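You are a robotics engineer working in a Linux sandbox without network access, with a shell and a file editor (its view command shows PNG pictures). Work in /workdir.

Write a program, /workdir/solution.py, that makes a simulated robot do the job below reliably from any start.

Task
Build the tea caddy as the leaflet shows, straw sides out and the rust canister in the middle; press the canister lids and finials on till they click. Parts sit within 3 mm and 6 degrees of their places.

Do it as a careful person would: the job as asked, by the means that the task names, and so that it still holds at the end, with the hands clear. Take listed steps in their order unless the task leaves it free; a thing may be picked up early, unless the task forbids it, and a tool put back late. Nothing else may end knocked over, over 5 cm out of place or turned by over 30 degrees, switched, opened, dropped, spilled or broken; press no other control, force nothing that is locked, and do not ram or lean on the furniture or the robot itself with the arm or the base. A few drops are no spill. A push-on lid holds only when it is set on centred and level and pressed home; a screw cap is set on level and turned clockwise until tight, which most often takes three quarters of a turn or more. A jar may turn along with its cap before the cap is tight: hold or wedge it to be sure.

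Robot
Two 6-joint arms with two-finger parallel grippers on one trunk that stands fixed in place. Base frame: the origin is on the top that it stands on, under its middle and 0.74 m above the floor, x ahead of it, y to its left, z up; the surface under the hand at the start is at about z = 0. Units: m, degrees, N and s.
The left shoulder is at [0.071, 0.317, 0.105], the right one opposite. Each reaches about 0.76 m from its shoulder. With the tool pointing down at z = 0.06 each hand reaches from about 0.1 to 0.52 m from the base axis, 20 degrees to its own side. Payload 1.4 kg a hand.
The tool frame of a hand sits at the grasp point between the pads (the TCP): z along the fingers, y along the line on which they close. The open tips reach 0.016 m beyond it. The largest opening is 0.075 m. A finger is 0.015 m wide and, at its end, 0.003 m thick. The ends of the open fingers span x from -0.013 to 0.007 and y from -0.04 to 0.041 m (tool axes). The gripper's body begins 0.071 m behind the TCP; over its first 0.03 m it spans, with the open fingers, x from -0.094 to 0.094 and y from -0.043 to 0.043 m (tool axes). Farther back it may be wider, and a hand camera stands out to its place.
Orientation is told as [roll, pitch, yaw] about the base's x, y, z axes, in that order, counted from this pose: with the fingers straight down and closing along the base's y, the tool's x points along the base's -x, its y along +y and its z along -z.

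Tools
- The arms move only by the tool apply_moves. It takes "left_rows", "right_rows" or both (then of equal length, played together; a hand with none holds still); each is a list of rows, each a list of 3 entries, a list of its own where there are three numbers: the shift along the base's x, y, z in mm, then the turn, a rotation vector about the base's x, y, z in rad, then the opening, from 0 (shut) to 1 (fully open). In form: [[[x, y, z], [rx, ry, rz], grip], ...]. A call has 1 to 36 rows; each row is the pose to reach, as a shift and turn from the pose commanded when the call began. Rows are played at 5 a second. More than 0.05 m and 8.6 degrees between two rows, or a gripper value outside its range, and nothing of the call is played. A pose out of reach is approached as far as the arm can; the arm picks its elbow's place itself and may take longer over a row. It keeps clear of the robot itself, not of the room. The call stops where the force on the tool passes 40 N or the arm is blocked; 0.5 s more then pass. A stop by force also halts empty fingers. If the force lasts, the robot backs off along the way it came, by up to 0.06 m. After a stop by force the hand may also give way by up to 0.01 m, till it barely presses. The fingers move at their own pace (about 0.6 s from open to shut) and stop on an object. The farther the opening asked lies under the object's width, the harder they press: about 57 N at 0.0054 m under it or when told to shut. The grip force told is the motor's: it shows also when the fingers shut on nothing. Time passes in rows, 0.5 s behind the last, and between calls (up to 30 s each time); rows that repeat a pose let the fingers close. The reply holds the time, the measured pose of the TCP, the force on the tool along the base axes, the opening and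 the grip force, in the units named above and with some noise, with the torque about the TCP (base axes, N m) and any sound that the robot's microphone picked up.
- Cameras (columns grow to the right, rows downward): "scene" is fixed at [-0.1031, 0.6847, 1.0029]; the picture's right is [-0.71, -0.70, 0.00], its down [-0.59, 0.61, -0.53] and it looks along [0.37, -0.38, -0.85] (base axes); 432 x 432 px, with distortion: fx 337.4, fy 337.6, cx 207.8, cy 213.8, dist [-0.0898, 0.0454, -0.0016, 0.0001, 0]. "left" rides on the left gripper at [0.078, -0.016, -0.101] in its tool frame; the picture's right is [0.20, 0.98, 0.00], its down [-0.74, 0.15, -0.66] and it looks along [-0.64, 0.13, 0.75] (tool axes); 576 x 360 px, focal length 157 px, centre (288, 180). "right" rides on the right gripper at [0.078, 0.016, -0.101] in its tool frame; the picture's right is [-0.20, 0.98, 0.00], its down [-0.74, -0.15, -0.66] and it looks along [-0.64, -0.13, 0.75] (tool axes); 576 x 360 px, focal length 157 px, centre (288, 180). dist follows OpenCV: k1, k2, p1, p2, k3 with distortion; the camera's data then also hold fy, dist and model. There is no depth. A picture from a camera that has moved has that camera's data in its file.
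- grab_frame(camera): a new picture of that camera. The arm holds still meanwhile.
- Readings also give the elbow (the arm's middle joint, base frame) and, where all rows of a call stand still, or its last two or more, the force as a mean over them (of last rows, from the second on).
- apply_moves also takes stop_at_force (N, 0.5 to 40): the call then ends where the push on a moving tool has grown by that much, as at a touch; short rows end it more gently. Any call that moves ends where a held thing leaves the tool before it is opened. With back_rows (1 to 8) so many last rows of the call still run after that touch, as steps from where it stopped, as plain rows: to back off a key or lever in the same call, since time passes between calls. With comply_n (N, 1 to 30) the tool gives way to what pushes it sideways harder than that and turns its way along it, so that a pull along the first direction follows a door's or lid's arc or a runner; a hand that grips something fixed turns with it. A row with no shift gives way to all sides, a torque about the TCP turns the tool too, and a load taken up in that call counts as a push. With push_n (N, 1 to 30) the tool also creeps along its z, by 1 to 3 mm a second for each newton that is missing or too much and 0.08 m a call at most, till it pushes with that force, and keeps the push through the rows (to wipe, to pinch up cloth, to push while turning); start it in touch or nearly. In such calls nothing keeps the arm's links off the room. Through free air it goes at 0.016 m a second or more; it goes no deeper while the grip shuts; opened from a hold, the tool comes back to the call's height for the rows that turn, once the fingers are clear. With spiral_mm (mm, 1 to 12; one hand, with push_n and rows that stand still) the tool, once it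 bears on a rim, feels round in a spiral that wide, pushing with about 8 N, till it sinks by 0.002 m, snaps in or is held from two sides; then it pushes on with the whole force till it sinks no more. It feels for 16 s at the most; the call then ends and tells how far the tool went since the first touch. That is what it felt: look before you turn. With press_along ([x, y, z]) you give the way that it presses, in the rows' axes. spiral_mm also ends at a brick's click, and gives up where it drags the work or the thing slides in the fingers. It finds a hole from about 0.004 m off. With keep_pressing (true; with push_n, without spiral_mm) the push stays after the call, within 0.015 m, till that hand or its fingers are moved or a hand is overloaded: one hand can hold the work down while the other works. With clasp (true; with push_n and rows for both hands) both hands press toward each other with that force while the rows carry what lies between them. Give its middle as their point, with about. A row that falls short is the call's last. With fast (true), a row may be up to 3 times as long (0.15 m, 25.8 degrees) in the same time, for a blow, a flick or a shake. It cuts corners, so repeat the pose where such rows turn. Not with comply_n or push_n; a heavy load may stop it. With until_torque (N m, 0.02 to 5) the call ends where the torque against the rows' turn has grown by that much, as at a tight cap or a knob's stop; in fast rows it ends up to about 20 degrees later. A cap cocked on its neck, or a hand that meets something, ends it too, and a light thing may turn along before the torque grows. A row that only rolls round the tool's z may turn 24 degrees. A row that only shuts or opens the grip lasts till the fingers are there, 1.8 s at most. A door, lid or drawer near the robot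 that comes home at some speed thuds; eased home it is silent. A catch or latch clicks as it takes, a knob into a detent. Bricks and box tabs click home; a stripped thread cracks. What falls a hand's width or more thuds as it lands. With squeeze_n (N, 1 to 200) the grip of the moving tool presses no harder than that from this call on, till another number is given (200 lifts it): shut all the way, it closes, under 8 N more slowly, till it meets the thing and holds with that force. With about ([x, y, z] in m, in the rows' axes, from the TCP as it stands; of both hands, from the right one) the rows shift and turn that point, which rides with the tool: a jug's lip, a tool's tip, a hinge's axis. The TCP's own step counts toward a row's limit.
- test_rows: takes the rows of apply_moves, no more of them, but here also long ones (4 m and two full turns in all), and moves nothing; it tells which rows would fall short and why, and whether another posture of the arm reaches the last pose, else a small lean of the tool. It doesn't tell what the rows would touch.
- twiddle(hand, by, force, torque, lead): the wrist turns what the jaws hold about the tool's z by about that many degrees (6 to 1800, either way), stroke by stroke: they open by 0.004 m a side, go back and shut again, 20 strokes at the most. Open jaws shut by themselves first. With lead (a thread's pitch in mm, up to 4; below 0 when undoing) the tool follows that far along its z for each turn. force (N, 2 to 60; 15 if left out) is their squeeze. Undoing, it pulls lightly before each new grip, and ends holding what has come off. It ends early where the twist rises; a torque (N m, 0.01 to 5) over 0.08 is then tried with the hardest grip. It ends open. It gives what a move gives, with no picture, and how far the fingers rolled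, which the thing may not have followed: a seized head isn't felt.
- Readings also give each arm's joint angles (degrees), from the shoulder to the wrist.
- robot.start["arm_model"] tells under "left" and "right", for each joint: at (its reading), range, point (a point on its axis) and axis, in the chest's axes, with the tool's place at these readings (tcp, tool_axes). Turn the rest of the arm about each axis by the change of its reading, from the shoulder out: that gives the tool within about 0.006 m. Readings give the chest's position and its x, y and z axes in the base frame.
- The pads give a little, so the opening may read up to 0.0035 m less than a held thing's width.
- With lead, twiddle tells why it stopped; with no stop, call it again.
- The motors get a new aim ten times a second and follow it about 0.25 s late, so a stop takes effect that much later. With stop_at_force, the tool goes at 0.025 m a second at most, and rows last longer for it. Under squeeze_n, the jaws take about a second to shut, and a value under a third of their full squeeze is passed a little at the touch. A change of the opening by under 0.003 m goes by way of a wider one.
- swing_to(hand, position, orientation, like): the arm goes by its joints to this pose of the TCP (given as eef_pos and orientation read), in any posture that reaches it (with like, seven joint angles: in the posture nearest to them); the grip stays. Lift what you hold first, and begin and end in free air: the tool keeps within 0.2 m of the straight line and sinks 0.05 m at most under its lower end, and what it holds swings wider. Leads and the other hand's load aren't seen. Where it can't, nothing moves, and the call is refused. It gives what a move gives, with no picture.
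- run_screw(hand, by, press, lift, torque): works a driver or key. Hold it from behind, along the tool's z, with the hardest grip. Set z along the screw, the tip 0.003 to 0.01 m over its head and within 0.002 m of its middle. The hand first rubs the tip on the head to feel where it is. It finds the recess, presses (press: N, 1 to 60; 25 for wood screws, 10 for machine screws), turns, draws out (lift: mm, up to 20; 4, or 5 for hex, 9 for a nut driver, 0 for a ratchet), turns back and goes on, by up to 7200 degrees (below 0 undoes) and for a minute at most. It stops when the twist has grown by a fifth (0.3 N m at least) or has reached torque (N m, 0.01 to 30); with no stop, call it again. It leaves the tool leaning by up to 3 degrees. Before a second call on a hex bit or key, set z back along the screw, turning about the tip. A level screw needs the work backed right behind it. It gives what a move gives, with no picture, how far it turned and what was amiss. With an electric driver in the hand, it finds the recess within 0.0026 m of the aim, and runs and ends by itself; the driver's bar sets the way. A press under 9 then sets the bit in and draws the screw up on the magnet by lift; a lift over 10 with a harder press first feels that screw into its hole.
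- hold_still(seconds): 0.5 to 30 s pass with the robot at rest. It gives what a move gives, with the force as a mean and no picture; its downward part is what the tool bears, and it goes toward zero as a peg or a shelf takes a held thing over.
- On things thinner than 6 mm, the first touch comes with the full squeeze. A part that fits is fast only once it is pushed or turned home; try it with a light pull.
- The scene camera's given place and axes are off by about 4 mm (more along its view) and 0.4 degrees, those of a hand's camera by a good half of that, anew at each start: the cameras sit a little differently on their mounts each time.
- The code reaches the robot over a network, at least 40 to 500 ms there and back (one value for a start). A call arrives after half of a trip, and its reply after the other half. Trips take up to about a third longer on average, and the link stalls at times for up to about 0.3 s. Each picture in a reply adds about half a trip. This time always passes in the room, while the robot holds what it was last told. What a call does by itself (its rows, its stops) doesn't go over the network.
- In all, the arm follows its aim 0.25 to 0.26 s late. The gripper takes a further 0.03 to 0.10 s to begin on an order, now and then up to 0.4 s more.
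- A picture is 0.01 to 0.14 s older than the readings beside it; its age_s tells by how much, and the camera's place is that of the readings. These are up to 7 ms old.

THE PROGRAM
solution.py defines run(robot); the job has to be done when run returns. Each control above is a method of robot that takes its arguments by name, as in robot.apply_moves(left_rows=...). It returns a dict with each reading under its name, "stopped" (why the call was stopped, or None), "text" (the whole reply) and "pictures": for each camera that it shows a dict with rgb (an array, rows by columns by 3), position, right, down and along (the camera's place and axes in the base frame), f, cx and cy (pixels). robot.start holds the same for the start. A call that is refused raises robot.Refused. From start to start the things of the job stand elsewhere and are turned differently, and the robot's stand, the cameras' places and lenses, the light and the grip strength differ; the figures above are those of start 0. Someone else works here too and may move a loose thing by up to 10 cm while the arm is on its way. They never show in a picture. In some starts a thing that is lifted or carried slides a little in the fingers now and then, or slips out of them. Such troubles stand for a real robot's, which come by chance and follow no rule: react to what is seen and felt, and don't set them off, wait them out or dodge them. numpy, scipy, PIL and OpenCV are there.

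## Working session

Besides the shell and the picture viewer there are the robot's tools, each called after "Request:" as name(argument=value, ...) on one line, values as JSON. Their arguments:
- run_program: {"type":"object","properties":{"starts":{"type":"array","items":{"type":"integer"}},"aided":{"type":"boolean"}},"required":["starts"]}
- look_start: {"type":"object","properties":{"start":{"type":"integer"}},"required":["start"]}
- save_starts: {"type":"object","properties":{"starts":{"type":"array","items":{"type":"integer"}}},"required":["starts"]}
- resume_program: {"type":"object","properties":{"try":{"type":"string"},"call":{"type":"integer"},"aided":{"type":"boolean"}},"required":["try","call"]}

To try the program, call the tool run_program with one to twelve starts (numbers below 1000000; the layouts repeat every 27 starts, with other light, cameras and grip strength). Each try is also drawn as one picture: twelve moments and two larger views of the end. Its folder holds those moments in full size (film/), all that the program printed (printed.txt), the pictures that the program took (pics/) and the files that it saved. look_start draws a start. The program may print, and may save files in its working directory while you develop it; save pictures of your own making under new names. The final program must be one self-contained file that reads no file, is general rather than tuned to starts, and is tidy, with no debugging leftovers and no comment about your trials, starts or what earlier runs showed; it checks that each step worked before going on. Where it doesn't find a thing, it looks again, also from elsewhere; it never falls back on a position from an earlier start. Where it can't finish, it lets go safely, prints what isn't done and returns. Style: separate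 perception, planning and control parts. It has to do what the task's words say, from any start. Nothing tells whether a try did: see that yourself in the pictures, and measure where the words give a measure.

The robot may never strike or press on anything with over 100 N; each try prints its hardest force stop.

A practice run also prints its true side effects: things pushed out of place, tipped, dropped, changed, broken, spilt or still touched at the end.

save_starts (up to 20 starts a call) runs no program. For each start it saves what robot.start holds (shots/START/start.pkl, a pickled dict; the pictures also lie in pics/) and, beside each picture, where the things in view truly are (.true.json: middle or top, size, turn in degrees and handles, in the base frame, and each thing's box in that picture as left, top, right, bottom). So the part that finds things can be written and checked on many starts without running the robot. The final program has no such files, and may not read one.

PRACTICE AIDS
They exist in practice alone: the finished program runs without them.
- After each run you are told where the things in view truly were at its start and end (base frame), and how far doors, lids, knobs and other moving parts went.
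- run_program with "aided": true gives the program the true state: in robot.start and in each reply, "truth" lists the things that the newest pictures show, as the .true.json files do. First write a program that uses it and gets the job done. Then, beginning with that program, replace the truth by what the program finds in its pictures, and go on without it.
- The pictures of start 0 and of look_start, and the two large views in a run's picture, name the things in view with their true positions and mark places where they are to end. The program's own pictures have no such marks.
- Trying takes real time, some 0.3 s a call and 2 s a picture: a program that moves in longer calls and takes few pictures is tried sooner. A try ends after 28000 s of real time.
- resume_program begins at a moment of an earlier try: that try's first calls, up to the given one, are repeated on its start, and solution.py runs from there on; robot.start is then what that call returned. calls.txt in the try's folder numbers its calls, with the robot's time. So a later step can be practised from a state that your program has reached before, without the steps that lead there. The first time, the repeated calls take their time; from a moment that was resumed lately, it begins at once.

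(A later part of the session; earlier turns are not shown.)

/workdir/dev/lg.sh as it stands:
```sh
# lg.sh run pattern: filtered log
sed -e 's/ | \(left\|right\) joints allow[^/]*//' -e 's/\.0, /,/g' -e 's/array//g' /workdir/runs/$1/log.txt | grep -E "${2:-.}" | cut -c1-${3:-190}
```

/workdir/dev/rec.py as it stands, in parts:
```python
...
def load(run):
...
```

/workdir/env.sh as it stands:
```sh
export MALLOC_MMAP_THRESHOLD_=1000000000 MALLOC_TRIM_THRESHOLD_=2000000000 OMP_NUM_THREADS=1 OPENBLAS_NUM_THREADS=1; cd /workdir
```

```bash
. /workdir/env.sh; cd /workdir; bash dev/lg.sh 027_start32 | grep -v halted | awk '/checkpoint 3[0-9][0-9]/{f=1} f' | head -120
```

```text
== checkpoint 325 t=553 cpu=102 real=646
move ('left', 'post', ([472,657,  0.0]), 'to', ([316,145, 18.0]), '', 'cost 3.6 lean 25')
328 above     err [0.0 0.0 0.0 0.0 0.0 0.0] F [-2 -1  0] w 38.2 seen True 0.99/0.96/4/n151
330 take      err [-0.0 -0.6  0.5 -0.2 -0.0  0.0] F [1 0 1] w 38.2 seen True 0.91/0.88/5/n186
332 take0     err [-3.1 -1.2  2.1 -0.3  0.1 -0.1] F [0 1 2] w 38.2 seen True 0.88/0.82/2/n211
337 gripped   err [ 1.1  0.6  5.1  0.3 -0.1  0.0] F [-2 -2  0] w 23.1
340 lifted    err [0.0 0.0 0.0 0.0 0.0 0.0] F [-2 -2 -1] w 23.1 seen True 0.78/0.71/1/n169 Sin [21.2 -0.2 44.5] sd [0.8 0.5 0.5] pl None
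342 above     err [0.0 0.0 0.0 0.0 0.0 0.0] F [ 2 -1  1] w 23.1 seen True 0.78/0.72/0/n171 in [21.2 -0.2 44.5] sd [0.5 0.2 0.4] pl True
345 entry     err [-0.4 -0.3  1.3 -0.1  0.1 -0.0] F [ 0 -1  0] w 23.1 seen True 0.81/0.63/0/n171 Sin [21.3 -0.2 44.2] sd [0.5 0.2 0.4] pl True
346 entry2    err [-0.5  0.5 -0.1  0.1  0.0 -0.0] F [ 4 -2  2] w 23.1
347 down 78.3 err [-0.6 -0.8 -5.0  0.1  0.0 -0.2] F [0 0 1] w 23.1
348 entry2    err [-0.2 -0.1  0.2  0.1 -0.0  0.0] F [ 0 -2  1] w 23.1
349 down 56.3 err [-0.1  0.4 -5.1  0.4 -0.0  0.1] F [0 0 1] w 23.1
350 down 3    err [ 0.3  0.9  2.4  0.3 -0.1  0.3] F [0 0 2] w 23.1
351 down -2   err [ 0.2  0.5 -0.2  0.2 -0.2  0.2] F [0 1 4] w 23.1
352 press 0   err [ 0.2  0.6 -0.0  0.2 -0.2  0.2] F [ 1 -1  1] w 23.1
353 seated    err [-0.1  0.3 -0.1  0.3  0.1  0.1] F [ 1 -1  1] w 23.1 seen True 0.60/0.45/0/n102 Sin [21.5 -0.2 44.3] sd [0.6 0.2 0.4] pl True miss teal canister
354 opened    err [0.0 0.0 0.0 0.0 0.0 0.0] F [-1  1  0] w 31.3
356 left      err [0.0 0.0 0.0 0.0 0.0 0.0] F [-1  0 -1] w 31.3 seen True 0.78/0.71/1/n112
356 off seat [-0.0  0.3 -0.1  0.4 -0.5  0.8]
== checkpoint 356 t=600 cpu=107 real=697
move ('left', 'post', ([524,623,  0.0]), 'to', ([159,178, 18.0]), '', 'cost 5.2 lean 30')
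359 above     err [0.0 0.0 0.0 0.0 0.0 0.0] F [2 1 0] w 38.1 seen True 0.98/0.91/1/n151
361 take      err [ 1.6 -1.4 -0.9  0.2 -0.0 -0.1] F [2 2 2] w 38.1 seen True 0.87/0.77/8/n174
364 take0     err [ 0.5 -0.9  3.8  0.1 -0.4 -0.1] F [-2 -2  0] w 38.1 seen True 0.78/0.68/1/n210
368 gripped   err [ 0.8 -0.0  0.2  0.0 -0.0 -0.1] F [0 0 0] w 23.2
371 lifted    err [0.0 0.0 0.0 0.0 0.0 0.0] F [4 1 0] w 23.2 seen True 0.75/0.55/0/n161 Sin [21.7 -0.1 39.2] sd [0.7 0.9 0.7] pl None
373 slipped? False
373 slipped? False
373 above     err [0.0 0.0 0.0 0.0 0.0 0.0] F [0 0 1] w 23.2 seen False 0.42/0.21/0/n103 Sin [21.7 -0.1 39.2] sd [0.9 0.3 0.9] pl True miss post
376 slipped? False
376 slipped? False
376 entry     err [ 0.1  0.4 -0.5  0.0 -0.0  0.0] F [0 0 1] w 23.2 seen False 0.43/0.19/0/n93 Sin [21.7 -0.1 39.2] sd [1.0 0.3 1.2] pl True miss post
376 entry2    err [ 0.1  0.4  0.5  0.0 -0.0  0.0] F [0 0 1] w 23.2 seen False 0.43/0.19/0/n93 Sin [21.7 -0.1 39.2] sd [1.0 0.3 1.2] pl True miss post
377 down 78.3 err [-0.1 -0.3 -4.8 -0.4 -0.1  0.2] F [0 0 2] w 23.2
378 entry2    err [-0.1  0.6  0.9 -0.4 -0.2 -0.4] F [-3 -2  2] w 23.2
379 down 56.3 err [ 0.3  0.1 -6.9 -0.2 -0.1 -0.0] F [0 1 1] w 23.2
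380 down 3    err [ 0.5  0.0  3.9 -0.4 -0.2  0.2] F [0 0 1] w 23.2
381 down -2   err [ 0.1 -0.3 -0.6 -0.2 -0.1 -0.1] F [1 1 2] w 23.2
382 press 0   err [ 0.4 -0.0 -0.5 -0.2 -0.2  0.0] F [0 1 0] w 23.2
383 seated    err [ 0.3 -0.3 -0.5 -0.1 -0.3 -0.1] F [0 1 0] w 23.2 seen False 0.25/0.12/0/n65 Sin [21.7 -0.1 39.2] sd [1.2 0.4 1.4] pl True miss post,post
384 opened    err [0.0 0.0 0.0 0.0 0.0 0.0] F [0 0 0] w 30.9
386 left      err [0.0 0.0 0.0 0.0 0.0 0.0] F [ 0  2 -2] w 30.9 seen False 0.06/0.07/2/n34 miss post
386 off seat [ 0.3 -0.3 -0.5 -0.1 -0.3 -0.1]
== checkpoint 386 t=646 cpu=112 real=758
move ('left', 'post', ([108,403, 12.0]), 'to', ([400,370, 12.0]), 'relay', 'cost 34.1 lean 90')
389 above     err [0.0 0.0 0.0 0.0 0.0 0.0] F [0 1 1] w 38.1 seen True 1.00/0.96/4/n102 miss short panel
391 take      err [ 0.1 -0.7  0.3 -0.2  0.1 -0.1] F [-1  1  3] w 38.1 seen True 0.97/0.87/3/n153 miss short panel
393 take0     err [ 0.1 -0.4 10.3 -0.1 -0.1 -0.1] F [0 0 1] w 38.1 seen True 0.93/0.65/1/n167
400 TROUBLE the left hand cannot get at the post
== checkpoint 400 t=677 cpu=127 real=799
move ('left', 'post', ([108,403, 12.0]), 'to', ([400,430, 12.0]), 'relay', 'cost 56.3 lean 90')
403 above     err [0.0 0.0 0.0 0.0 0.0 0.0] F [0 0 0] w 38.2 seen True 0.99/0.96/2/n102
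405 take      err [ 0.2  1.5  0.2  0.0  0.3 -0.2] F [-1  1  0] w 38.2 seen True 0.99/0.81/1/n155
407 take0     err [-1.1  0.9 10.1 -0.3  0.1  0.3] F [0 0 0] w 38.2 seen True 0.96/0.64/0/n178
414 TROUBLE the left hand cannot get at the post
== checkpoint 414 t=705 cpu=142 real=836
move ('left', 'post', ([108,403, 12.0]), 'to', ([400,370, 12.0]), 'relay', 'cost 79.1 lean 90')
417 above     err [0.0 0.0 0.0 0.0 0.0 0.0] F [-1  0  0] w 38.2 seen True 0.98/0.95/2/n104
419 take      err [-0.6  1.0 -0.9  0.0 -0.1 -0.2] F [2 0 1] w 38.2 seen True 0.99/0.82/2/n161
421 take0     err [-0.8  0.4 13.3  0.0 -0.1 -0.2] F [0 2 2] w 38.2 seen True 0.95/0.68/1/n177
428 TROUBLE the left hand cannot get at the post
== checkpoint 428 t=732 cpu=157 real=870
move ('left', 'post', ([108,403, 12.0]), 'to', ([400,370, 12.0]), 'relay', 'cost 97.9 lean 90')
431 above     err [0.0 0.0 0.0 0.0 0.0 0.0] F [ 0 -2  0] w 38.5 seen True 0.98/0.96/2/n102 miss short panel
433 take      err [-0.2  0.9  1.5 -0.2  0.2 -0.1] F [1 0 1] w 38.5 seen True 0.99/0.83/2/n151
435 take0     err [-0.5  1.3  8.3 -0.4  0.4 -0.1] F [0 0 0] w 38.5 seen True 0.91/0.53/0/n193 miss short panel
443 gripped   err [-0.9  0.7  7.2 -0.5  0.4 -0.0] F [0 0 1] w 22.9
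447 lifted    err [0.0 0.0 0.0 0.0 0.0 0.0] F [-1 -1 -2] w 22.9 seen True 0.98/0.94/5/n125 Sin [46.5 -0.8 20.9] sd [0.3 0.4 1.0] pl True miss short panel
449 above     err [0.0 0.0 0.0 0.0 0.0 0.0] F [0 2 1] w 22.9 seen True 0.99/0.93/0/n128 in [46.5 -0.7 20.9] sd [0.3 0.3 0.8] pl None
453 press 0   err [-0.6 -0.6  0.0 -0.1 -0.3  0.0] F [-1  0  1] w 22.9
454 seated    err [-0.2 -0.6  0.2 -0.0 -0.3  0.1] F [-1  0  1] w 22.9 seen True 0.55/0.31/0/n128 in [46.6 -0.8 20.9] sd [0.3 0.3 0.8] pl None
455 opened    err [0.0 0.0 0.0 0.0 0.0 0.0] F [0 0 0] w 30.8
457 left      err [0.0 0.0 0.0 0.0 0.0 0.0] F [-1  0 -1] w 30.8 seen True 0.53/0.28/0/n149
457 off seat [-0.2 -0.7  0.2  0.2 -0.4  0.2]
== checkpoint 457 t=781 cpu=175 real=932
move ('left', 'post', ([400,370, 12.0]), 'to', ([200,  0,  0.0]), 'relay', 'cost 13.6 lean 135')
460 above     err [0.0 0.0 0.0 0.0 0.0 0.0] F [2 0 0] w 37.8 seen True 0.84/0.75/0/n80
462 take      err [ 0.5 -1.4  0.4 -0.1  0.2 -0.4] F [ 0 -1  1] w 37.8 seen True 0.88/0.77/0/n154
464 take0     err [-0.6  1.1  2.1 -0.0 -0.3  0.2] F [ 5 -1  0] w 37.8 seen True 0.60/0.47/0/n68 miss finial,long panel
467 gripped   err [-0.1  0.0  1.2 -0.1 -0.1  0.0] F [-2 -1  0] w 23.3
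471 lifted    err [0.0 0.0 0.0 0.0 0.0 0.0] F [ 2  0 -2] w 23.3 seen True 0.70/0.59/0/n60 Sin [14.8 -0.1 -7.0] sd [0.3 0.5 0.3] pl None
473 above     err [0.0 0.0 0.0 0.0 0.0 0.0] F [-1  0  1] w 23.2 seen True 0.65/0.34/0/n26 Sin [14.7 -0.0 -6.9] sd [0.3 0.2 0.8] pl True
477 press 0   err [-0.5  0.2 -0.4  0.4  0.5  0.1] F [0 0 1] w 23.2
478 seated    err [-0.3 -0.2 -0.8  0.3  0.4  0.1] F [0 0 1] w 23.2 seen True 0.67/0.30/0/n58 in [14.7 -0.0 -6.9] sd [0.2 0.2 0.7] pl True
479 opened    err [0.0 0.0 0.0 0.0 0.0 0.0] F [0 1 0] w 30.9
481 left      err [0.0 0.0 0.0 0.0 0.0 0.0] F [-1  0 -1] w 30.9 seen True 0.75/0.37/0/n28
481 off seat [-0.5  0.2 -0.6  0.4  0.4 -0.2]
== checkpoint 481 t=831 cpu=194 real=1000
move ('left', 'post', ([199,  0, 60.0]), 'to', ([179,276, 18.0]), '', 'cost 6.0 lean 180')
484 above     err [0.0 0.0 0.0 0.0 0.0 0.0] F [1 0 0] w 38.3 seen True 0.89/0.89/0/n114
486 take      err [-1.1 -1.8  2.1  0.1  0.1 -0.3] F [-1  0  0] w 38.3 seen True 0.90/0.89/0/n116
489 take0     err [-0.5 -0.3  0.9  0.0  0.1 -0.3] F [0 0 0] w 38.3 seen True 0.87/0.79/1/n136
491 gripped   err [-0.4 -0.7  0.2 -0.1  0.1 -0.3] F [0 1 2] w 23.3
495 lifted    err [0.0 0.0 0.0 0.0 0.0 0.0] F [-3  6 -3] w 23.3 seen True 0.76/0.72/1/n70 in [  0.8  -0.0 -14.2] sd [0.5 0.5 0.5] pl None
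497 above     err [0.0 0.0 0.0 0.0 0.0 0.0] F [ 0 -1  0] w 23.3 seen True 0.68/0.62/0/n62 Sin [  1.0  -0.0 -13.9] sd [0.5 0.2 0.5] pl True miss teal canister
500 entry     err [ 0.1  0.3  0.3 -0.1  0.0  0.1] F [1 0 1] w 23.3 seen True 0.76/0.65/0/n63 in [  1.0  -0.0 -14.0] sd [0.4 0.2 0.5] pl True miss golden canister,rust canister
500 entry2    err [ 0.1  0.3  1.3 -0.1  0.0  0.1] F [1 0 1] w 23.3 seen True 0.76/0.65/0/n63 in [  1.0  -0.0 -14.0] sd [0.4 0.2 0.5] pl True miss golden canister,rust canister
501 down 78.3 err [-0.4  0.3 -6.1 -0.1  0.1  0.1] F [0 0 0] w 23.3
502 entry2    err [-0.3  0.7 -1.0 -0.1  0.1  0.2] F [-3 -1 -2] w 23.3
503 down 56.3 err [-0.0  0.6 -5.9 -0.1  0.0  0.2] F [ 1 -1  2] w 23.3
504 down 3    err [-0.1  0.1 14.4 -0.1  0.3  0.2] F [1 0 3] w 23.3 | left hand out of reach, approached as far as the arm can: row 11 (row 11: the arm would meet the robot's body; short by 0
505 down -2   err [-0.1  0.1 14.5 -0.1  0.3  0.2] F [0 1 1] w 23.3 | left hand out of reach, approached as far as the arm can: row 2 (row 2: the arm would meet the robot's body; short by 0.0
506 press 3   err [-0.1  0.1 14.4 -0.1  0.3  0.2] F [-1  1  2] w 23.3
507 press 6   err [-0.1  0.1 14.4 -0.1  0.3  0.2] F [0 0 2] w 23.3 | left hand out of reach, approached as far as the arm can: row 1 (row 1: the arm would meet the robot's body; short by 0.0
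510 entry     err [-1.1  0.1 -3.8  0.1  0.2  0.2] F [-1  1 -1] w 23.3 seen True 0.67/0.61/0/n58 in [  1.1  -0.1 -14.0] sd [0.4 0.2 0.5] pl True miss golden canister,rust canister
511 entry2    err [-0.5  0.2 -2.8  0.1  0.1 -0.2] F [0 1 0] w 23.3
512 down 56.3 err [-0.1  0.2 -8.6 -0.0  0.1  0.0] F [1 0 0] w 23.3
513 down 3    err [-0.3  0.3 13.2 -0.1  0.1 -0.1] F [0 0 2] w 23.3 | left hand out of reach, approached as far as the arm can: row 10 (row 10: the arm would meet the robot's body; short by 0
514 down -2   err [-0.3  0.3 13.2 -0.1  0.1 -0.1] F [1 0 1] w 23.3 | left hand out of reach, approached as far as the arm can: row 2 (row 2: the arm would meet the robot's body; short by 0.0
515 press 3   err [-0.5  0.2 12.4 -0.0  0.0 -0.0] F [0 0 1] w 23.3
516 press 6   err [-0.5  0.2 12.4 -0.0  0.0 -0.0] F [0 1 1] w 23.3 | left hand out of reach, approached as far as the arm can: row 1 (row 1: the arm would meet the robot's body; short by 0.0
519 entry     err [ 0.3  0.6 -2.6  0.1  0.3  0.4] F [ 0  1 -1] w 23.3 seen True 0.71/0.59/0/n62 in [  1.1  -0.1 -14.0] sd [0.4 0.2 0.4] pl True miss golden canister,rust canister
520 entry2    err [ 0.1  0.8 -0.7  0.0  0.1  0.1] F [ 0  0 -1] w 23.3
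521 down 56.3 err [ 0.3  0.3 -6.1 -0.1  0.4  0.1] F [0 0 1] w 23.3
522 down 3    err [-0.2  0.2 16.1 -0.0  0.3  0.3] F [0 0 4] w 23.3 | left hand out of reach, approached as far as the arm can: row 10 (row 10: the arm would meet the robot's body; short by 0
523 down -2   err [-0.2  0.2 16.0 -0.0  0.3  0.3] F [0 1 3] w 23.3 | left hand out of reach, approached as far as the arm can: row 2 (row 2: the arm would meet the robot's body; short by 0.0
524 press 3   err [-0.2  0.2 15.9 -0.0  0.3  0.3] F [-1  1  3] w 23.3
525 press 6   err [-0.2  0.2 15.8 -0.0  0.3  0.3] F [0 0 2] w 23.3 | left hand out of reach, approached as far as the arm can: row 1 (row 1: the arm would meet the robot's body; short by 0.0
528 entry     err [-0.7 -0.2 -5.2 -0.0  0.3  0.2] F [-1 -1 -1] w 23.3 seen True 0.72/0.61/0/n61 in [  1.1  -0.1 -14.0] sd [0.4 0.2 0.4] pl True miss golden canister,rust canister
```

```bash
. /workdir/env.sh; cd /workdir; python - <<'EOF'
import json,glob
for s in sorted(glob.glob('/workdir/shots/*'),key=lambda s:int(s.split('/')[-1])):
    T={}
    for f in glob.glob(s+'/pics/*.true.json'):
        for t in json.load(open(f))['things']: T[(t['name'],tuple(t['centre']))]=t
    def d(c): return min(((c[0]-.06)**2+(c[1]-y)**2)**.5 for y in (.3,-.3))
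    pl=[t for t in T.values() if 'plinth' in t['name']][0]
    import math
    a=math.radians(pl['yaw']); rods=[(pl['centre'][0]+i*.08*math.cos(a)-j*.05*math.sin(a),pl['centre'][1]+i*.08*math.sin(a)+j*.05*math.cos(a)) for i in (1,-1) for j in (1,-1)]
    print(s.split('/')[-1],len(T),'plinth',pl['centre'][:2],pl['yaw'],'rod %.3f'%min(map(d,rods)),[(k[0].split()[-1],k[1],'%.3f'%d(k[1]),t['tilt']) for k,t in T.items() if t['tilt']>5 or d(k[1])<.15])
EOF
cat dev/ko4.py
```

```text
0 16 plinth [0.337, 0.208] -24.0 rod 0.212 []
1 16 plinth [0.249, 0.217] 23.0 rod 0.118 []
2 16 plinth [0.224, 0.239] -92.0 rod 0.119 []
3 16 plinth [0.34, 0.23] -90.0 rod 0.230 []
4 16 plinth [0.35, 0.246] -94.0 rod 0.247 [('canister', (0.166, 0.374, 0.021), '0.129', 0)]
5 16 plinth [0.252, 0.211] -11.0 rod 0.125 [('post', (0.134, 0.422, 0.012), '0.143', 90)]
6 16 plinth [0.318, 0.213] -88.0 rod 0.205 [('post', (0.145, 0.416, 0.03), '0.144', 0)]
7 16 plinth [0.355, 0.23] -92.0 rod 0.248 [('lid', (0.2, -0.251, 0.006), '0.148', 0)]
8 16 plinth [0.221, 0.139] -159.0 rod 0.159 [('post', (0.193, 0.365, 0.03), '0.148', 0)]
9 16 plinth [0.307, 0.231] -93.0 rod 0.202 [('post', (0.155, 0.192, 0.03), '0.144', 0)]
10 16 plinth [0.383, 0.248] -87.0 rod 0.270 [('post', (0.148, 0.254, 0.03), '0.099', 0)]
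11 16 plinth [0.334, 0.265] 94.0 rod 0.222 [('post', (0.147, 0.262, 0.03), '0.095', 0)]
12 16 plinth [0.339, 0.237] -2.0 rod 0.201 []
13 16 plinth [0.325, 0.234] -91.0 rod 0.217 []
14 16 plinth [0.295, 0.239] 108.0 rod 0.163 []
15 16 plinth [0.222, 0.221] -111.0 rod 0.145 []
16 16 plinth [0.301, 0.223] -172.0 rod 0.160 []
17 16 plinth [0.302, 0.252] -175.0 rod 0.158 []
18 16 plinth [0.362, 0.186] -139.0 rod 0.245 [('lid', (0.192, -0.242, 0.006), '0.144', 0)]
19 16 plinth [0.387, 0.195] 179.0 rod 0.254 [('post', (0.18, 0.275, 0.03), '0.123', 0)]
20 16 plinth [0.243, 0.218] 52.0 rod 0.148 []
21 16 plinth [0.34, 0.23] -90.0 rod 0.230 [('post', (0.197, 0.319, 0.03), '0.138', 0)]
22 16 plinth [0.378, 0.233] 178.0 rod 0.240 [('canister', (0.148, 0.388, 0.021), '0.124', 0)]
23 16 plinth [0.332, 0.185] 6.0 rod 0.201 [('lid', (0.192, -0.249, 0.006), '0.142', 0)]
24 16 plinth [0.323, 0.214] -83.0 rod 0.204 [('lid', (0.146, -0.248, 0.006), '0.100', 0)]
25 16 plinth [0.259, 0.25] 13.0 rod 0.111 []
26 16 plinth [0.257, 0.236] 75.0 rod 0.171 [('canister', (0.121, 0.415, 0.021), '0.130', 0)]
27 16 plinth [0.337, 0.208] -24.0 rod 0.212 []
28 16 plinth [0.249, 0.217] 23.0 rod 0.118 []
29 16 plinth [0.224, 0.239] -92.0 rod 0.119 []
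54 16 plinth [0.337, 0.208] -24.0 rod 0.212 []
55 16 plinth [0.249, 0.217] 23.0 rod 0.118 []
from dv import *
from scipy.optimize import differential_evolution as de
S,T,y,foot,left=pickle.load(open('/tmp/ko3.pkl','rb'))
B={s:hand_balls(s,.045) for s in('left','right')}
P=np.array([apply(t,B[s[0]][:,:3]) for t,s in zip(T,S)]); r=B['left'][:,3]
own=np.linalg.norm(T[:,:2,3]-foot,axis=1)<.27; oth=np.linalg.norm(T[:,:2,3]-foot*(1,-1),axis=1)<.25
F=np.where(own[:,None],foot,foot*(1,-1)); Q=P-np.c_[F,np.zeros(len(F))][:,None]
use=(own|oth)&(y<2)&(T[:,2,3]<.13); near=((np.linalg.norm(Q[...,:2],axis=2)-r).min(1)<.16); use&=near|(y==1); Q=Q[use]; Y=y[use]==1; print(len(Y),Y.sum(),(oth[use]&Y).sum())
def model(v): return [Round(0,0,v[0],v[1]),Block(0,0,v[2],(-v[3],v[4],-v[5],v[5]),(-v[6],v[6],-v[7],v[7]))]
def dist(v): return np.min([(s.distance(Q)-r).min(1) for s in model(v)],0)*1000
def loss(v):
    d=dist(v); return (4*np.minimum(np.maximum(d[Y]+2,0),15)**1).sum()+np.minimum(np.maximum(2-d[~Y],0),15).sum()
res=de(loss,[(60,200),(40,90),(15,120),(40,110),(40,110),(90,150),(20,80),(20,130)],maxiter=45,popsize=8,seed=0,polish=False); v=res.x; d=dist(v)
print(v.round(),res.fun); print('bad',np.sort(d[Y])[::-1][:40].round()); print('ok',np.sort(d[~Y])[:120:4].round())
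i=np.flatnonzero(use)[Y][np.argsort(-d[Y])[:12]]
for k in i: print(S[k][0],(T[k,:3,3]*1000).round(),(S[k][1]/DEG).round())
```

```bash
. /workdir/env.sh; cd /workdir; cat dev/ko.py dev/ko2.py dev/ko3.py dev/ks.py dev/rec.py; grep -rl "test_rows" dev/*.py runs/*/calls.txt | head
```

```text
# maps the robot's own keep-out with test_rows
import core,pickle,time,numpy as np,tr
from core import *
def go(robot,N=700):
    core.trace=lambda *a:None
    class RR: n=0
    tr.R=RR; job=Job(robot); sc=job.scene; rng=np.random.default_rng(1); out=[]; t0=time.time()
    for arm in job.arms.values(): arm.rise(.2)
    for arm in job.arms.values(): arm.travel(np.array([-10,-25,95,75,90,0])*DEG)
    for side,arm in job.arms.items():
        h=arm.hand; other=sc.hands['left' if side=='right' else 'right']; room=arm.room(); k=0
        if side=='left': job.arms['right'].travel(PARKED[2])
        else: job.arms['left'].travel(PARKED[0])
        while k<N//2 and time.time()-t0<(600 if side=='left' else 1200):
            c=[h.chain.foot,np.zeros(2),other.chain.foot][rng.choice(3,p=[.45,.25,.3])]; a=rng.uniform(-2.2,2.2); p=c+rng.uniform(.09,.24)*np.array([np.cos(a),np.sin(a)])
            pose=frame(turn([0,0,rng.uniform(-4,4)])@turn([0,rng.normal()*.45,0])@FINGERS_DOWN,(*p,rng.uniform(.01,.05)))
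            q,m=h.chain.solve(pose); q=q[0]
            if m[0]<3*DEG: continue
            cl=room.clearance(q)[0]
            if cl<-.012: continue
            up=room.lofted(q,.2); mid=np.r_[np.clip(up[0],-60*DEG,60*DEG),h.angles[1:]]
            if abs(up-q).max()<1e-3: continue
            path=np.vstack([joined(h,[h.angles,mid,up],.15,25*DEG)[1:],joined(h,[up,q],.015,6*DEG)[1:]])
            if len(path)>36: continue
            start,*poses=h.chain.forward([arm.aim,*path])[0]
            rows=[[list(s[:3]/MM),list(s[3:]),.6] for s in (gap(start,x) for x in poses)]
            try: r=robot.test_rows(**{side+'_rows':rows})
            except robot.Refused as e: r=dict(text='REFUSED '+str(e))
            out.append((side,path,other.angles,r['text'])); k+=1
            if k<4: print(r['text'][:400],time.time()-t0)
    pickle.dump((robot.start,out),open('ko.pkl','wb')); print(len(out))
from dv import *
import re,collections
start,out=pickle.load(open('/workdir/runs/020_start0/ko.pkl','rb')); sc=Scene(start)
S=[]; why=collections.Counter()
for side,path,oa,text in out:
    m=re.search(r'\(row (\d+): ([^;]*);',text); k=int(m.group(1))-1 if m else len(path); w=m.group(2) if m else 'ok'; why[w[:30]]+=1
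    for i in range(max(0,k-6),k): S.append((side,path[i],oa,0))
    if 'body' in w: S.append((side,path[k],oa,1,k>0 and size(gap(*sc.hands[side].chain.forward(path[k-1:k+1])[0])[:3])))
print(why)
def seg(P,a,b):
    t=np.clip((P-a)@(b-a)/((b-a)@(b-a)),0,1); return np.linalg.norm(P-a-t[:,None]*(b-a),axis=1)
F=[]
for side,q,oa,y,*st in S:
    h=sc.hands[side]; o=sc.hands['left' if side=='right' else 'right']; T,J,_=h.chain.forward(q); T=T[0]; J=J[0]; B=hand_balls(side,.045); P=apply(T,B[:,:3]); r=B[:,3]
    L=np.vstack([np.linspace(J[1],J[2],5)[2:],np.linspace(J[2],J[3],6),J[4]]); Jo=o.chain.forward(oa)[1][0]
    d=lambda P,r,pose,shape:min((s.distance(apply(inverse(pose),P))-r).min() for s in shape.hull)
    f=[d(P,r,upright(*h.chain.foot),FOOT),(seg(P,J[1],J[2])-r).min(),d(P,r,np.eye(4),MAST),d(L,.04,np.eye(4),MAST),d(P,r,upright(*o.chain.foot),FOOT),(seg(P,Jo[1],Jo[2])-r).min(),(seg(L,Jo[1],Jo[2])-.04).min(),(seg(P,J[2],J[3])-r).min()]
    F.append(f+[y,st[0] if st else 0,*T[:3,3],side=='left',*q])
F=np.array(F); np.save('/tmp/ko.npy',F); names='ownfoot ownupper mast linkmast otherfoot otherupper linkother ownfore'.split()
ok=F[F[:,8]==0]; bad=F[(F[:,8]==1)&(F[:,9]<.02)]
for i,n in enumerate(names): print(n,'ok min/1%',(np.percentile(ok[:,i],[0,.5,2])*1000).round())
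print(len(bad)); np.set_printoptions(precision=0)
lo=np.percentile(ok[:,:8],0,axis=0); ex=(bad[:,:7]-lo[:7]); 
for i in range(7):
    b=bad[ex.argmin(1)==i]; print(names[i],len(b),np.sort(b[:,i]*1000)[::max(1,len(b)//12)],b[:,i].max()*1000 if len(b) else '')
from dv import *
import re
start,out=pickle.load(open('/workdir/runs/020_start0/ko.pkl','rb')); sc=Scene(start)
S=[]
for side,path,oa,text in out:
    m=re.search(r'\(row (\d+): ([^;]*);',text); k=int(m.group(1))-1 if m else len(path); w=m.group(2) if m else 'ok'
    h=sc.hands[side]
    for i in range(max(0,k-3),k): S.append((side,path[i],0,oa))
    if ('body' in w or 'other' in w) and k>0 and size(gap(*h.chain.forward(path[k-1:k+1])[0])[:3])<.02: S.append((side,path[k],1+('other' in w),oa))
T=np.array([sc.hands[s].chain.forward(q)[0][0] for s,q,_,_ in S]); y=np.array([s[2] for s in S]); foot=np.array([sc.hands[s[0]].chain.foot for s in S]); left=np.array([s[0]=='left' for s in S])
pickle.dump((S,T,y,foot,left),open('/tmp/ko3.pkl','wb'))
img=np.full((900,1500,3),255,np.uint8)
for t,yy,f,l in sorted(zip(T,y,foot,left),key=lambda a:a[1]):
    p=apply(t,(0,0,-.085)); c=[(200,200,200),(0,0,255),(255,0,0)][yy]; m=1 if l else -1
    cv2.circle(img,(int(450-p[1]*m*800),int(450-p[0]*1000)),3,c,-1)
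    if yy:
        e=apply(t,(.04,0,-.085)); cv2.line(img,(int(450-p[1]*m*800),int(450-p[0]*1000)),(int(450-e[1]*m*800),int(450-e[0]*1000)),c,1)
    r=size(p[:2]-f)
    if r<.27: cv2.circle(img,(int(920+r*2000),int(850-p[2]*2500)),3,c,-1)
for c in ((.06,.3),(0,0),(.06,-.3)): cv2.circle(img,(int(450-c[1]*800),int(450-c[0]*1000)),8,(0,0,0),2)
cv2.imwrite('v/a.png',img)
from dv import *
from jt import joints
from rec import load
run='009_start0'
J=joints(run); sc=Scene(load(run)[0][2])
for d in J:
    side=d['s']; ch=sc.hands[side].chain
    tool,p,a=(x[0] for x in ch.forward(d['q'])); F=d['F']; M=np.array(d['rep'][side+'_moment'])
    T=(np.cross(tool[:3,3]-p,F)*a).sum(1)+a@M; E=(d['A'][-1]-d['q'])/DEG
    if d['n']<245 and (abs(E).max()>.9 or 140<d['n']<156): print(d['n'],side[0],'e',E,'tau',T,'F',F,'M',M)
# records every call of a run (development only)
import pickle,time,cv2,numpy as np
def log(*a): print(*a,file=open('log.txt','a'))
class Rec:
    def __init__(s,robot):
        s._r=robot; s.start=robot.start; s.Refused=robot.Refused; s.n=0; s.last=s.start; s.f=open('calls.pkl','wb'); pickle.dump(('start',{},s.start),s.f)
    def __getattr__(s,name):
        def call(**kw):
            s.n+=1; t=time.time(); rep=getattr(s._r,name)(**kw); s.last=rep
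            if s.n%100==0: s.f=open(f'calls{s.n:05d}.pkl','wb')
            pickle.dump((name,kw,{k:v for k,v in rep.items()}),s.f); s.f.flush(); return rep
        return call
def load(run):
    import glob; out=[]
    for name in sorted(glob.glob(f'/workdir/runs/{run}/calls*.pkl')):
        f=open(name,'rb')
        while True:
            try: out.append(pickle.load(f))
            except (EOFError,pickle.UnpicklingError): break
    return out
dev/ko.py
runs/003_start0/calls.txt
runs/020_start0/calls.txt
```

```bash
. /workdir/env.sh; cd /workdir; bash dev/lg.sh 027_start38 | awk '/checkpoint 38[0-9]/{f=1} f' | head -75 | cut -c1-170; cat dev/t12.py
```

```text
== checkpoint 384 t=640 cpu=108 real=731
move ('left', 'post', ([133,261,  0.0]), 'to', ([277,183, 18.0]), '', 'cost 3.8 lean 20')
387 above     err [0.0 0.0 0.0 0.0 0.0 0.0] F [ 0 -1  0] w 38.3 seen True 0.97/0.94/0/n119
389 take      err [-1.4 -0.7 -0.9 -0.3  0.0  0.1] F [0 2 2] w 38.3 seen True 0.93/0.86/2/n73
390 halted None  row 1 (row 1: the arm would meet the robot's body; short by 0.005 m and 0.0 degrees)
390 TROUBLE the left arm was stopped
== checkpoint 390 t=652 cpu=110 real=743
move ('left', 'post', ([133,261,  0.0]), 'to', ([277,183, 18.0]), '', 'cost 7.5 lean 25')
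391 halted None  row 15 (row 15: the arm would meet the robot's body; short by 0.001 m and 3.0 degrees)
391 TROUBLE the left arm was stopped on its way
== checkpoint 391 t=656 cpu=110 real=747
move ('left', 'post', ([133,261,  0.0]), 'to', ([320,120,  0.0]), 'relay', 'cost 9.5 lean 5')
394 above     err [0.0 0.0 0.0 0.0 0.0 0.0] F [0 0 0] w 38.3 seen True 0.97/0.94/0/n128
395 halted None  row 1 (row 1: the arm would meet the robot's body; short by 0.014 m and 3.0 degrees)
396 take      err [ 0.1 -0.6 14.2 -1.5 -1.7  0.2] F [1 1 2] w 38.3 seen True 0.97/0.96/0/n149
397 halted None  row 1 (row 1: the arm would meet the robot's body; short by 0.005 m and 1.0 degrees)
398 halted None  row 1 (row 1: the arm would meet the robot's body; short by 0.005 m and 1.0 degrees)
399 halted None  row 1 (row 1: the arm would meet the robot's body; short by 0.005 m and 1.0 degrees)
400 halted None  row 1 (row 1: the arm would meet the robot's body; short by 0.004 m and 1.0 degrees)
401 halted None  row 1 (row 1: the arm would meet the robot's body; short by 0.009 m and 1.0 degrees)
401 TROUBLE the left arm was stopped
== checkpoint 401 t=670 cpu=113 real=762
move ('left', 'post', ([133,261,  0.0]), 'to', ([277,183, 18.0]), '', 'cost 12.3 lean 25')
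402 halted None  row 1 (row 1: the arm would meet the robot's body; short by 0.006 m and 7.0 degrees)
402 TROUBLE the left arm was stopped on its way
== checkpoint 402 t=683 cpu=126 real=784
move ('left', 'post', ([133,261,  0.0]), 'to', ([320,120,  0.0]), 'relay', 'cost 14.5 lean 30')
405 above     err [0.0 0.0 0.0 0.0 0.0 0.0] F [ 0  1 -1] w 38.3 seen True 0.99/0.93/0/n100
407 take      err [-1.2  0.4  0.1 -0.1 -0.0 -0.4] F [ 0 -1  0] w 38.3 seen True 0.89/0.73/0/n56
408 halted None  row 4 (row 4: the arm would meet the robot's body; short by 0.006 m and 0.0 degrees)
409 take0     err [ 5.2 -4.0 14.5  0.2  0.4  0.1] F [0 0 1] w 38.3 seen True 0.97/0.82/0/n59
410 halted None  row 1 (row 1: the arm would meet the robot's body; short by 0.005 m and 0.0 degrees)
411 halted None  row 1 (row 1: the arm would meet the robot's body; short by 0.005 m and 0.0 degrees)
412 halted None  row 1 (row 1: the arm would meet the robot's body; short by 0.005 m and 0.0 degrees)
413 halted None  row 1 (row 1: the arm would meet the robot's body; short by 0.005 m and 0.0 degrees)
415 halted None  row 1 (row 1: the arm would meet the robot's body; short by 0.005 m and 0.0 degrees)
416 halted None  row 1 (row 1: the arm would meet the robot's body; short by 0.005 m and 0.0 degrees)
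416 TROUBLE the left hand cannot get at the post
== checkpoint 416 t=700 cpu=130 real=803
move ('right', 'post', ([133,261,  0.0]), 'to', ([320, 60,  0.0]), 'relay', 'cost 14.9 lean 35')
422 above     err [0.0 0.0 0.0 0.0 0.0 0.0] F [-1  0  0] w 38.6 seen True 0.95/0.72/0/n39
424 take      err [ 0.8 -2.2  0.2 -0.2  0.5  0.2] F [ -6 -10  -2] w 38.6 seen True 0.90/0.70/0/n71
427 shifted? post False
427 shifted? post False
427 bare 0.000 best 0.35
427 take0     err [ 1.6 -1.0  2.7  0.3  0.4  0.4] F [ 0 -2  1] w 38.6 seen False 0.50/0.15/0/n88 miss post
432 gripped   err [ 0.8  0.6  0.3  0.0 -0.3 -0.1] F [1 1 0] w 23.5
435 lifted    err [0.0 0.0 0.0 0.0 0.0 0.0] F [3 7 0] w 23.5 seen True 0.64/0.41/1/n73 Sin [-15.1  -0.0  22.2] sd [0.6 0.5 0.8] pl True miss canister lid,golden canister
439 above     err [0.0 0.0 0.0 0.0 0.0 0.0] F [-1  1  2] w 23.5 seen True 0.60/0.54/1/n82 in [-14.9  -0.0  22.0] sd [0.5 0.4 0.6] pl True
443 press 0   err [-0.1 -0.0  3.5 -0.3 -0.0  0.1] F [-1 -2  1] w 23.5
443 slid down 3.5
444 seated    err [ 0.0  0.0  0.5  0.1 -0.2  0.0] F [-1 -2  1] w 23.5 seen True 0.76/0.39/1/n82 in [-16.5  -0.1  24.2] sd [0.8 0.5 1.0] pl True
445 opened    err [0.0 0.0 0.0 0.0 0.0 0.0] F [ 0 -1 -1] w 31.1
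447 left      err [0.0 0.0 0.0 0.0 0.0 0.0] F [-1 -3 -2] w 31.1 seen True 0.70/0.57/1/n63
447 off seat [ 0.4  0.0  0.7  0.4 -0.1 -1.0]
== checkpoint 447 t=776 cpu=147 real=889
move ('left', 'post', ([320, 60,  0.0]), 'to', ([277,183, 18.0]), '', 'cost 4.8 lean 5')
452 above     err [0.0 0.0 0.0 0.0 0.0 0.0] F [0 1 0] w 38.1 seen True 0.94/0.89/0/n155
454 take      err [ 0.8 -1.5 -0.4 -0.2  0.3 -0.3] F [ 1 -2  1] w 38.1 seen True 0.97/0.83/1/n170
456 take0     err [-0.4 -0.1  2.6 -0.1  0.3 -0.1] F [-1  1  0] w 38.1 seen True 0.93/0.73/0/n190
459 gripped   err [ 0.2  0.2 -0.9  0.1  0.0 -0.2] F [ 1 -1  1] w 23.2
462 lifted    err [0.0 0.0 0.0 0.0 0.0 0.0] F [ 0  0 -4] w 23.2 seen True 0.75/0.54/0/n145 Sin [-4.1 -0.1 43.8] sd [0.3 0.5 0.6] pl None
464 above     err [0.0 0.0 0.0 0.0 0.0 0.0] F [ 2 -1  1] w 23.2 seen True 0.78/0.72/0/n104 Sin [-4.1 -0.3 43.7] sd [0.3 0.5 0.6] pl True
467 entry     err [-0.8  0.6 -1.0  0.2  0.1  0.1] F [0 0 0] w 23.2 seen True 0.76/0.69/0/n106 in [-4.1 -0.3 43.6] sd [0.2 0.4 0.6] pl True
471 entry2    err [-0.8  0.6 -0.1  0.2  0.1  0.1] F [0 1 0] w 23.2
472 down 78.3 err [ 0.5 -0.5 -5.7 -0.2 -0.2  0.1] F [ 4 -3  3] w 23.2
473 entry2    err [ 0.4 -0.7 -0.1 -0.2 -0.2 -0.2] F [ 0  1 -2] w 23.2
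474 down 56.3 err [-0.3 -0.5 -0.6 -0.6 -0.6 -0.1] F [0 0 5] w 23.2
475 press 3   err [-1.3  0.4 52.8 -0.3 -0.3 -0.1] F [1 0 2] w 23.2
476 down 3    err [-1.0 -0.5  3.2 -0.3  0.2  0.1] F [0 0 1] w 23.2
477 down -2   err [-1.1 -0.7 -0.1 -0.2  0.3  0.0] F [0 1 4] w 23.2
478 press 0   err [-1.1 -0.7  0.2 -0.2  0.2  0.0] F [-1  1  1] w 23.2
479 seated    err [-0.3 -0.7  0.5 -0.2  0.3 -0.0] F [-1  1  1] w 23.2 seen True 0.63/0.32/0/n68 in [-4.0 -0.3 43.5] sd [0.2 0.4 0.6] pl True
480 opened    err [0.0 0.0 0.0 0.0 0.0 0.0] F [1 0 0] w 31.3
482 left      err [0.0 0.0 0.0 0.0 0.0 0.0] F [-1  0 -1] w 31.3 seen True 0.50/0.31/0/n44
# direct panel moves in all layouts
from pj import *
import json,copy
def layout(n,job):
    T=json.load(open(f'/workdir/shots/{n}/pics/000_scene.true.json'))['things']; sc=job.scene; sc.things=[]
    P=lambda t,z=0: upright(*t['centre'][:2],z,t['yaw']*DEG)
    pl=sc.put(job.plinth,P(T[0]),ON_TABLE); pass
    pan=[t for t in T if 'straw' in t['name']]; a=pan[0]
    k=0 if 'short' in a['name'] else 2
    rack=P(a)@inverse(SLOTS[k][1]); rack[2,3]=0
    r=sc.put(Thing(RACKS),rack,ON_TABLE)
    job.steps,sc.stands=caddy(pl,r)
    ps=[sc.put(Thing(kind),rack@pose,IN_RACK,r) for kind,pose in SLOTS]
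    for name,seats in job.steps[:5]:
        for s in seats: s.part=sc.put(Thing(s.kind),s.pose,ON_TABLE,s.base); s.done=True
    sc.walls=[(upright(.76,0,0,0),WALL),(upright(0,.82,0,np.pi/2),WALL)]
    return ps,job.steps[5][1]+job.steps[6][1]
if __name__=='__main__':
  job=job_of('024_start46'); sc=job.scene
  for h in sc.hands.values(): h.forget(); h.refused=[]
  if len(sys.argv)>1:
    for half,k in PANELS.items():
        holds=grips(5,(0,0,50),7,(0,180))
        for x in eval(sys.argv[1])[half]:
            holds+=grips(5,(x,0,50),7,(0,180),cost=1)+grips(5,(-x,0,50),7,(0,180),cost=1)
        k.grips,k.widths,k.costs=(np.array([h[i] for h in holds]) for i in range(3))
  for n in range(27):
    ps,seats=layout(n,job); o=[]
    for kind in PANELS.values():
        A=[p for p in ps if p.kind is kind]; S=[s for s in seats if s.kind is kind]
        tk=[Options.to_take(sc,p,p.pose) for p in A]; st=[Options.to_set(sc,s) for s in S]
        M=[[best_move(p,t,s,u) for s,u in zip(S,st)] for p,t in zip(A,tk)]
        b=min([(M[0][0],M[1][1]),(M[0][1],M[1][0])],key=lambda m:min(m[0].cost,99)+min(m[1].cost,99))
        f=lambda m:'%5.1f(%2.0f,%3.0f)'%(m.cost,np.degrees(np.arccos(-m.grip[2,2].clip(-1,1))),m.grip[0,3]*1000)
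        w=max(max(M[0][0].cost,M[1][1].cost),max(M[0][1].cost,M[1][0].cost))
        o.append(kind.name[:5]+' '+' '.join(f(m) for m in b)+' worst %5.1f'%w)
    print('%2d'%n,' | '.join(o),flush=True)
```

```bash
. /workdir/env.sh; cd /workdir/dev; cat pj.py why.py; python - <<'EOF'
import pickle,re,collections
start,out=pickle.load(open('/workdir/runs/020_start0/ko.pkl','rb'))
seen=collections.Counter()
for side,path,oa,text in out:
    k=re.sub(r'[-\d\.]+,? ?','',text)[:260]
    seen[k]+=1
    if seen[k]==1: print(len(path),repr(text[:700]),'\n')
EOF
```

```text
# planning-only check from a run's first checkpoint: pj.py run...
from dv import *
import tr,glob,core
core.trace=lambda *a:None
def job_of(run,n=None):
    f=sorted(glob.glob(f'/workdir/runs/{run}/cp*.pkl'),key=lambda f:int(f.split('/cp')[1][:-4]))[0] if n is None else f'/workdir/runs/{run}/cp{n}.pkl'
    job=pickle.load(open(f,'rb')); tr.refresh(job); return job
if __name__=='__main__':
  for run in sys.argv[1:]:
    job=job_of(run); sc=job.scene; out=[]; t0=time.time(); used=set(); sp1=spreads(1,1,1,1)
    for h in sc.hands.values(): h.take((PARKED[0],np.zeros(6),OPEN))
    for name,seats in job.steps:
        seats=list(seats); o=[]
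        while seats:
            things=[t for t in sc.things if t.kind in [x.kind for x in seats] and t not in used]
            m=plan(sc,things,seats,0,job.draws)
            if m is None or len(o)>12:
                o.append('FAIL[%s|%s]'%tuple(','.join('%.0f'%min(v.min() for v in O.costs.values()) for O in L) for L in ([Options.to_take(sc,t,t.pose) for t in things],[Options.to_set(sc,x) for x in seats])))
                x=seats.pop(); t=[t for t in things if t.kind is x.kind][0]; x.part=sc.put(t,x.pose,sp1); used.add(t); continue
            l1=np.degrees(np.arccos(-(m.thing.pose@m.grip)[2,2].clip(-1,1)))
            o.append(f"{m.side[0]}{l1:.0f}{'' if m.seat.on else '~' if m.thing in things else '!'}{'d'*bool(m.width==.033)}{'_'*bool(abs(m.seat.pose[2,2])<.5)}:{m.cost:.0f}")
            h=sc.hands[m.side]; tool=off_the_table(m.thing.pose@m.grip); arm=job.arms[m.side]
            room=Room(sc,h,m.width+.014); goal=h.angles_for(withdrawn(tool,Options.RISE,m.thing.pose))[0][0]; hi=room.lofted(goal,.125)
            if room.way_to(hi) is None: o.append('NOWAY1')
            h.take((hi,np.zeros(6),OPEN))
            if room.way_to(goal) is None: o.append('NOWAY2')
            h.take((h.angles_for(withdrawn(tool,.026,m.thing.pose))[0][0],np.zeros(6),OPEN))
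            sc.put(m.thing,h.pose@inverse(inverse(m.thing.pose)@tool),sp1,h); m.thing.width=m.width; sp=best_spin(sc,m.thing,m.seat)
            if sp is None: o.append('NOSPIN'); sp=np.eye(4)
            room=Room(sc,h,m.width,m.thing); t0_=m.seat.pose@sp@inverse(m.thing.local); goal=h.angles_for(raised(t0_,m.seat.hover))[0][0]; hi=room.lofted(goal,t0_[2,3]-m.seat.pose[2,3]+(.11 if m.seat.on else .06))
            if room.way_to(hi) is None: o.append('NOWAY3')
            h.take((hi,np.zeros(6),OPEN))
            if room.way_to(goal) is None: o.append('NOWAY4')
            sc.put(m.thing,m.seat.pose@sp,sp1,m.seat.base); h.take((h.angles_for(raised(t0_,.04))[0][0],np.zeros(6),OPEN))
            if m.seat.on: seats.remove(m.seat); m.seat.part=m.thing; used.add(m.thing)
        out.append(name[-7:]+' '+' '.join(o))
    print(run,len(sc.things),round(time.time()-t0),'|'.join(out).replace('|nisters',''),flush=True)
def pictures_of(run,job,n=40):
    from rec import load
    sc=job.scene; C=load(run); P=[]; last={}
    for nm,kw,rep in C[:n]:
        if nm=='apply_moves': last['left' if 'left_rows' in kw else 'right']=rep
        if nm=='grab_frame':
            h=sc.hands[kw['camera']]; sc.follow(h,h.read(last[h.side])); p=Picture(rep['pictures'][h.side],h); sc.locate(p); P.append(p)
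    return P
from dv import *
import tr
from pj import job_of
def why(sc,kind,pose,out,spare,without,side,top=8):
    hand=sc.hands[side]; meant=pose@kind.turns[:,None]@kind.grips; tools=off_the_table(meant); lean=np.arccos(np.clip(-tools[...,2,2],-1,1)); level=np.nonzero((lean<62*DEG)&(abs(tools[...,2,1])<.3)&(tools[...,2,3]<meant[...,2,3]+.006))
    st=[hand.angles_for(out(tools[level],s)) for s in (0,.5,1)]; slack=np.min([m for _,m in st],0); room=Room(sc,hand,kind.widths[0]+2*spare,without=without)
    clear=np.min([room.clearance(a) for a,_ in st],0); sc_=np.minimum(slack/DEG,clear/MM); P=room.placed; names=[t.kind.name for t in sc.things if t not in without]+['mast']+['wall']*len(sc.walls)+['foot']*2
    for i in np.argsort(-sc_)[:top]:
        c=[]
        for p in [None]+P: room.placed=[p] if p else []; c.append(min(room.clearance(a[i:i+1])[0] for a,_ in st))
        print('turn',level[0][i],'grip',level[1][i],'lean %.0f slack %.1f clear %.1f'%(lean[level][i]/DEG,slack[i]/DEG,clear[i]/MM),(st[0][0][i]/DEG).round(),(st[2][0][i]/DEG).round(),(['table']+names)[np.argmin(c)])
def why_take(sc,t,side='left',top=6): why(sc,t.kind,t.pose,lambda T,s:withdrawn(T,s*.035,t.pose),Options.BERTH,[t],side,top)
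def why_set(sc,seat,side='left',top=6): why(sc,seat.kind,seat.pose,lambda T,s:raised(T,s*max(.035,seat.hover)),Options.GAP,[],side,top)
20 "left hand would fall short: row 7, 8, 9, 10, 11, 12, 13, 14, 15, 16, 17, 18, 19, 20 (row 7: the arm would meet the robot's body; short by 0.039 m and 16.0 degrees; another posture of the arm reaches the last pose)" 

17 "left hand would fall short: row 15, 16, 17 (row 15: the arm would meet the robot's body; short by 0.01 m and 2.0 degrees; no clear posture reaches the last pose from here)" 

17 'every row is in reach' 

21 'left hand would fall short: row 19, 20, 21 (row 19: the arm would meet the other arm; short by 0.004 m and 0.0 degrees; no clear posture reaches the last pose from here; it does with the tool turned by [-25.0, 17.0, 1.0] degrees about the base axes)' 

21 'left hand would fall short: row 8 (row 8: joint 4 at its end (1 is at the shoulder); short by 0.028 m and 257.0 degrees; another posture of the arm reaches the last pose)' 

20 "left hand would fall short: row 20 (row 20: the arm would meet the robot's body; short by 0.014 m and 3.0 degrees; no clear posture reaches the last pose from here; it does with the tool turned by [14.0, 3.0, 2.0] degrees about the base axes)" 

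20 'left hand would fall short: row 15, 16, 17, 18, 19, 20 (row 15: the arm would meet the other arm; short by 0.016 m and 2.0 degrees; no clear posture reaches the last pose from here)' 

22 'left hand would fall short: row 9, 10, 11, 12, 13, 14, 15, 16, 17, 18, 19, 20, 21, 22 (row 9: joint 4 at its end (1 is at the shoulder); short by 0.013 m and 219.0 degrees; no clear posture reaches the last pose from here; it does with the tool turned by [-2.0, -29.0, -8.0] degrees about the base axes)' 

19 'left hand would fall short: row 12, 13, 14, 15, 16, 17, 18, 19 (row 12: the arm would meet the other arm; short by 0.007 m and 0.0 degrees; another posture of the arm reaches the last pose)' 

20 'left hand would fall short: row 8, 19, 20 (row 8: joint 4 at its end (1 is at the shoulder); short by 0.021 m and 284.0 degrees; no clear posture reaches the last pose from here)' 

23 'right hand would fall short: row 8, 9, 10, 11, 12, 13, 14, 15, 16, 17, 18, 19, 20, 21, 22, 23 (row 8: joint 4 at its end (1 is at the shoulder); short by 0.014 m and 233.0 degrees; no clear posture reaches the last pose from here; it does with the tool turned by [-5.0, -14.0, -2.0] degrees about the base axes)' 

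21 'right hand would fall short: row 9 (row 9: joint 4 at its end (1 is at the shoulder); short by 0.02 m and 234.0 degrees; another posture of the arm reaches the last pose)' 

19 'right hand would fall short: row 9, 10, 11, 12, 13, 14, 15, 16, 17, 18, 19 (row 9: the arm would meet the other arm; short by 0.012 m and 1.0 degrees; another posture of the arm reaches the last pose)' 

21 "right hand would fall short: row 21 (row 21: the arm would meet the robot's body; short by 0.006 m and 1.0 degrees; no clear posture reaches the last pose from here; it does with the tool turned by [15.0, 2.0, 1.0] degrees about the base axes)" 

19 "right hand would fall short: row 18, 19 (row 18: the arm would meet the robot's body; short by 0.005 m and 1.0 degrees; no clear posture reaches the last pose from here)" 

20 "right hand would fall short: row 8, 9, 10, 11, 12, 13, 14, 15, 16, 17, 18, 19, 20 (row 8: the arm would meet the robot's body; short by 0.051 m and 23.0 degrees; another posture of the arm reaches the last pose)" 

20 'right hand would fall short: row 7, 8, 9, 10, 11, 12, 13, 14, 15, 16, 17, 18, 19, 20 (row 7: the arm would meet the other arm; short by 0.019 m and 5.0 degrees; no clear posture reaches the last pose from here)' 

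23 'right hand would fall short: row 9, 10, 11, 12, 13, 14, 15, 16, 17, 18, 19, 20, 21, 22, 23 (row 9: the arm would meet the other arm; short by 0.053 m and 292.0 degrees; no clear posture reaches the last pose from here; it does with the tool turned by [14.0, 5.0, 2.0] degrees about the base axes)' 

22 'right hand would fall short: row 8, 19, 20, 21, 22 (row 8: joint 4 at its end (1 is at the shoulder); short by 0.017 m and 253.0 degrees; no clear posture reaches the last pose from here)' 
```

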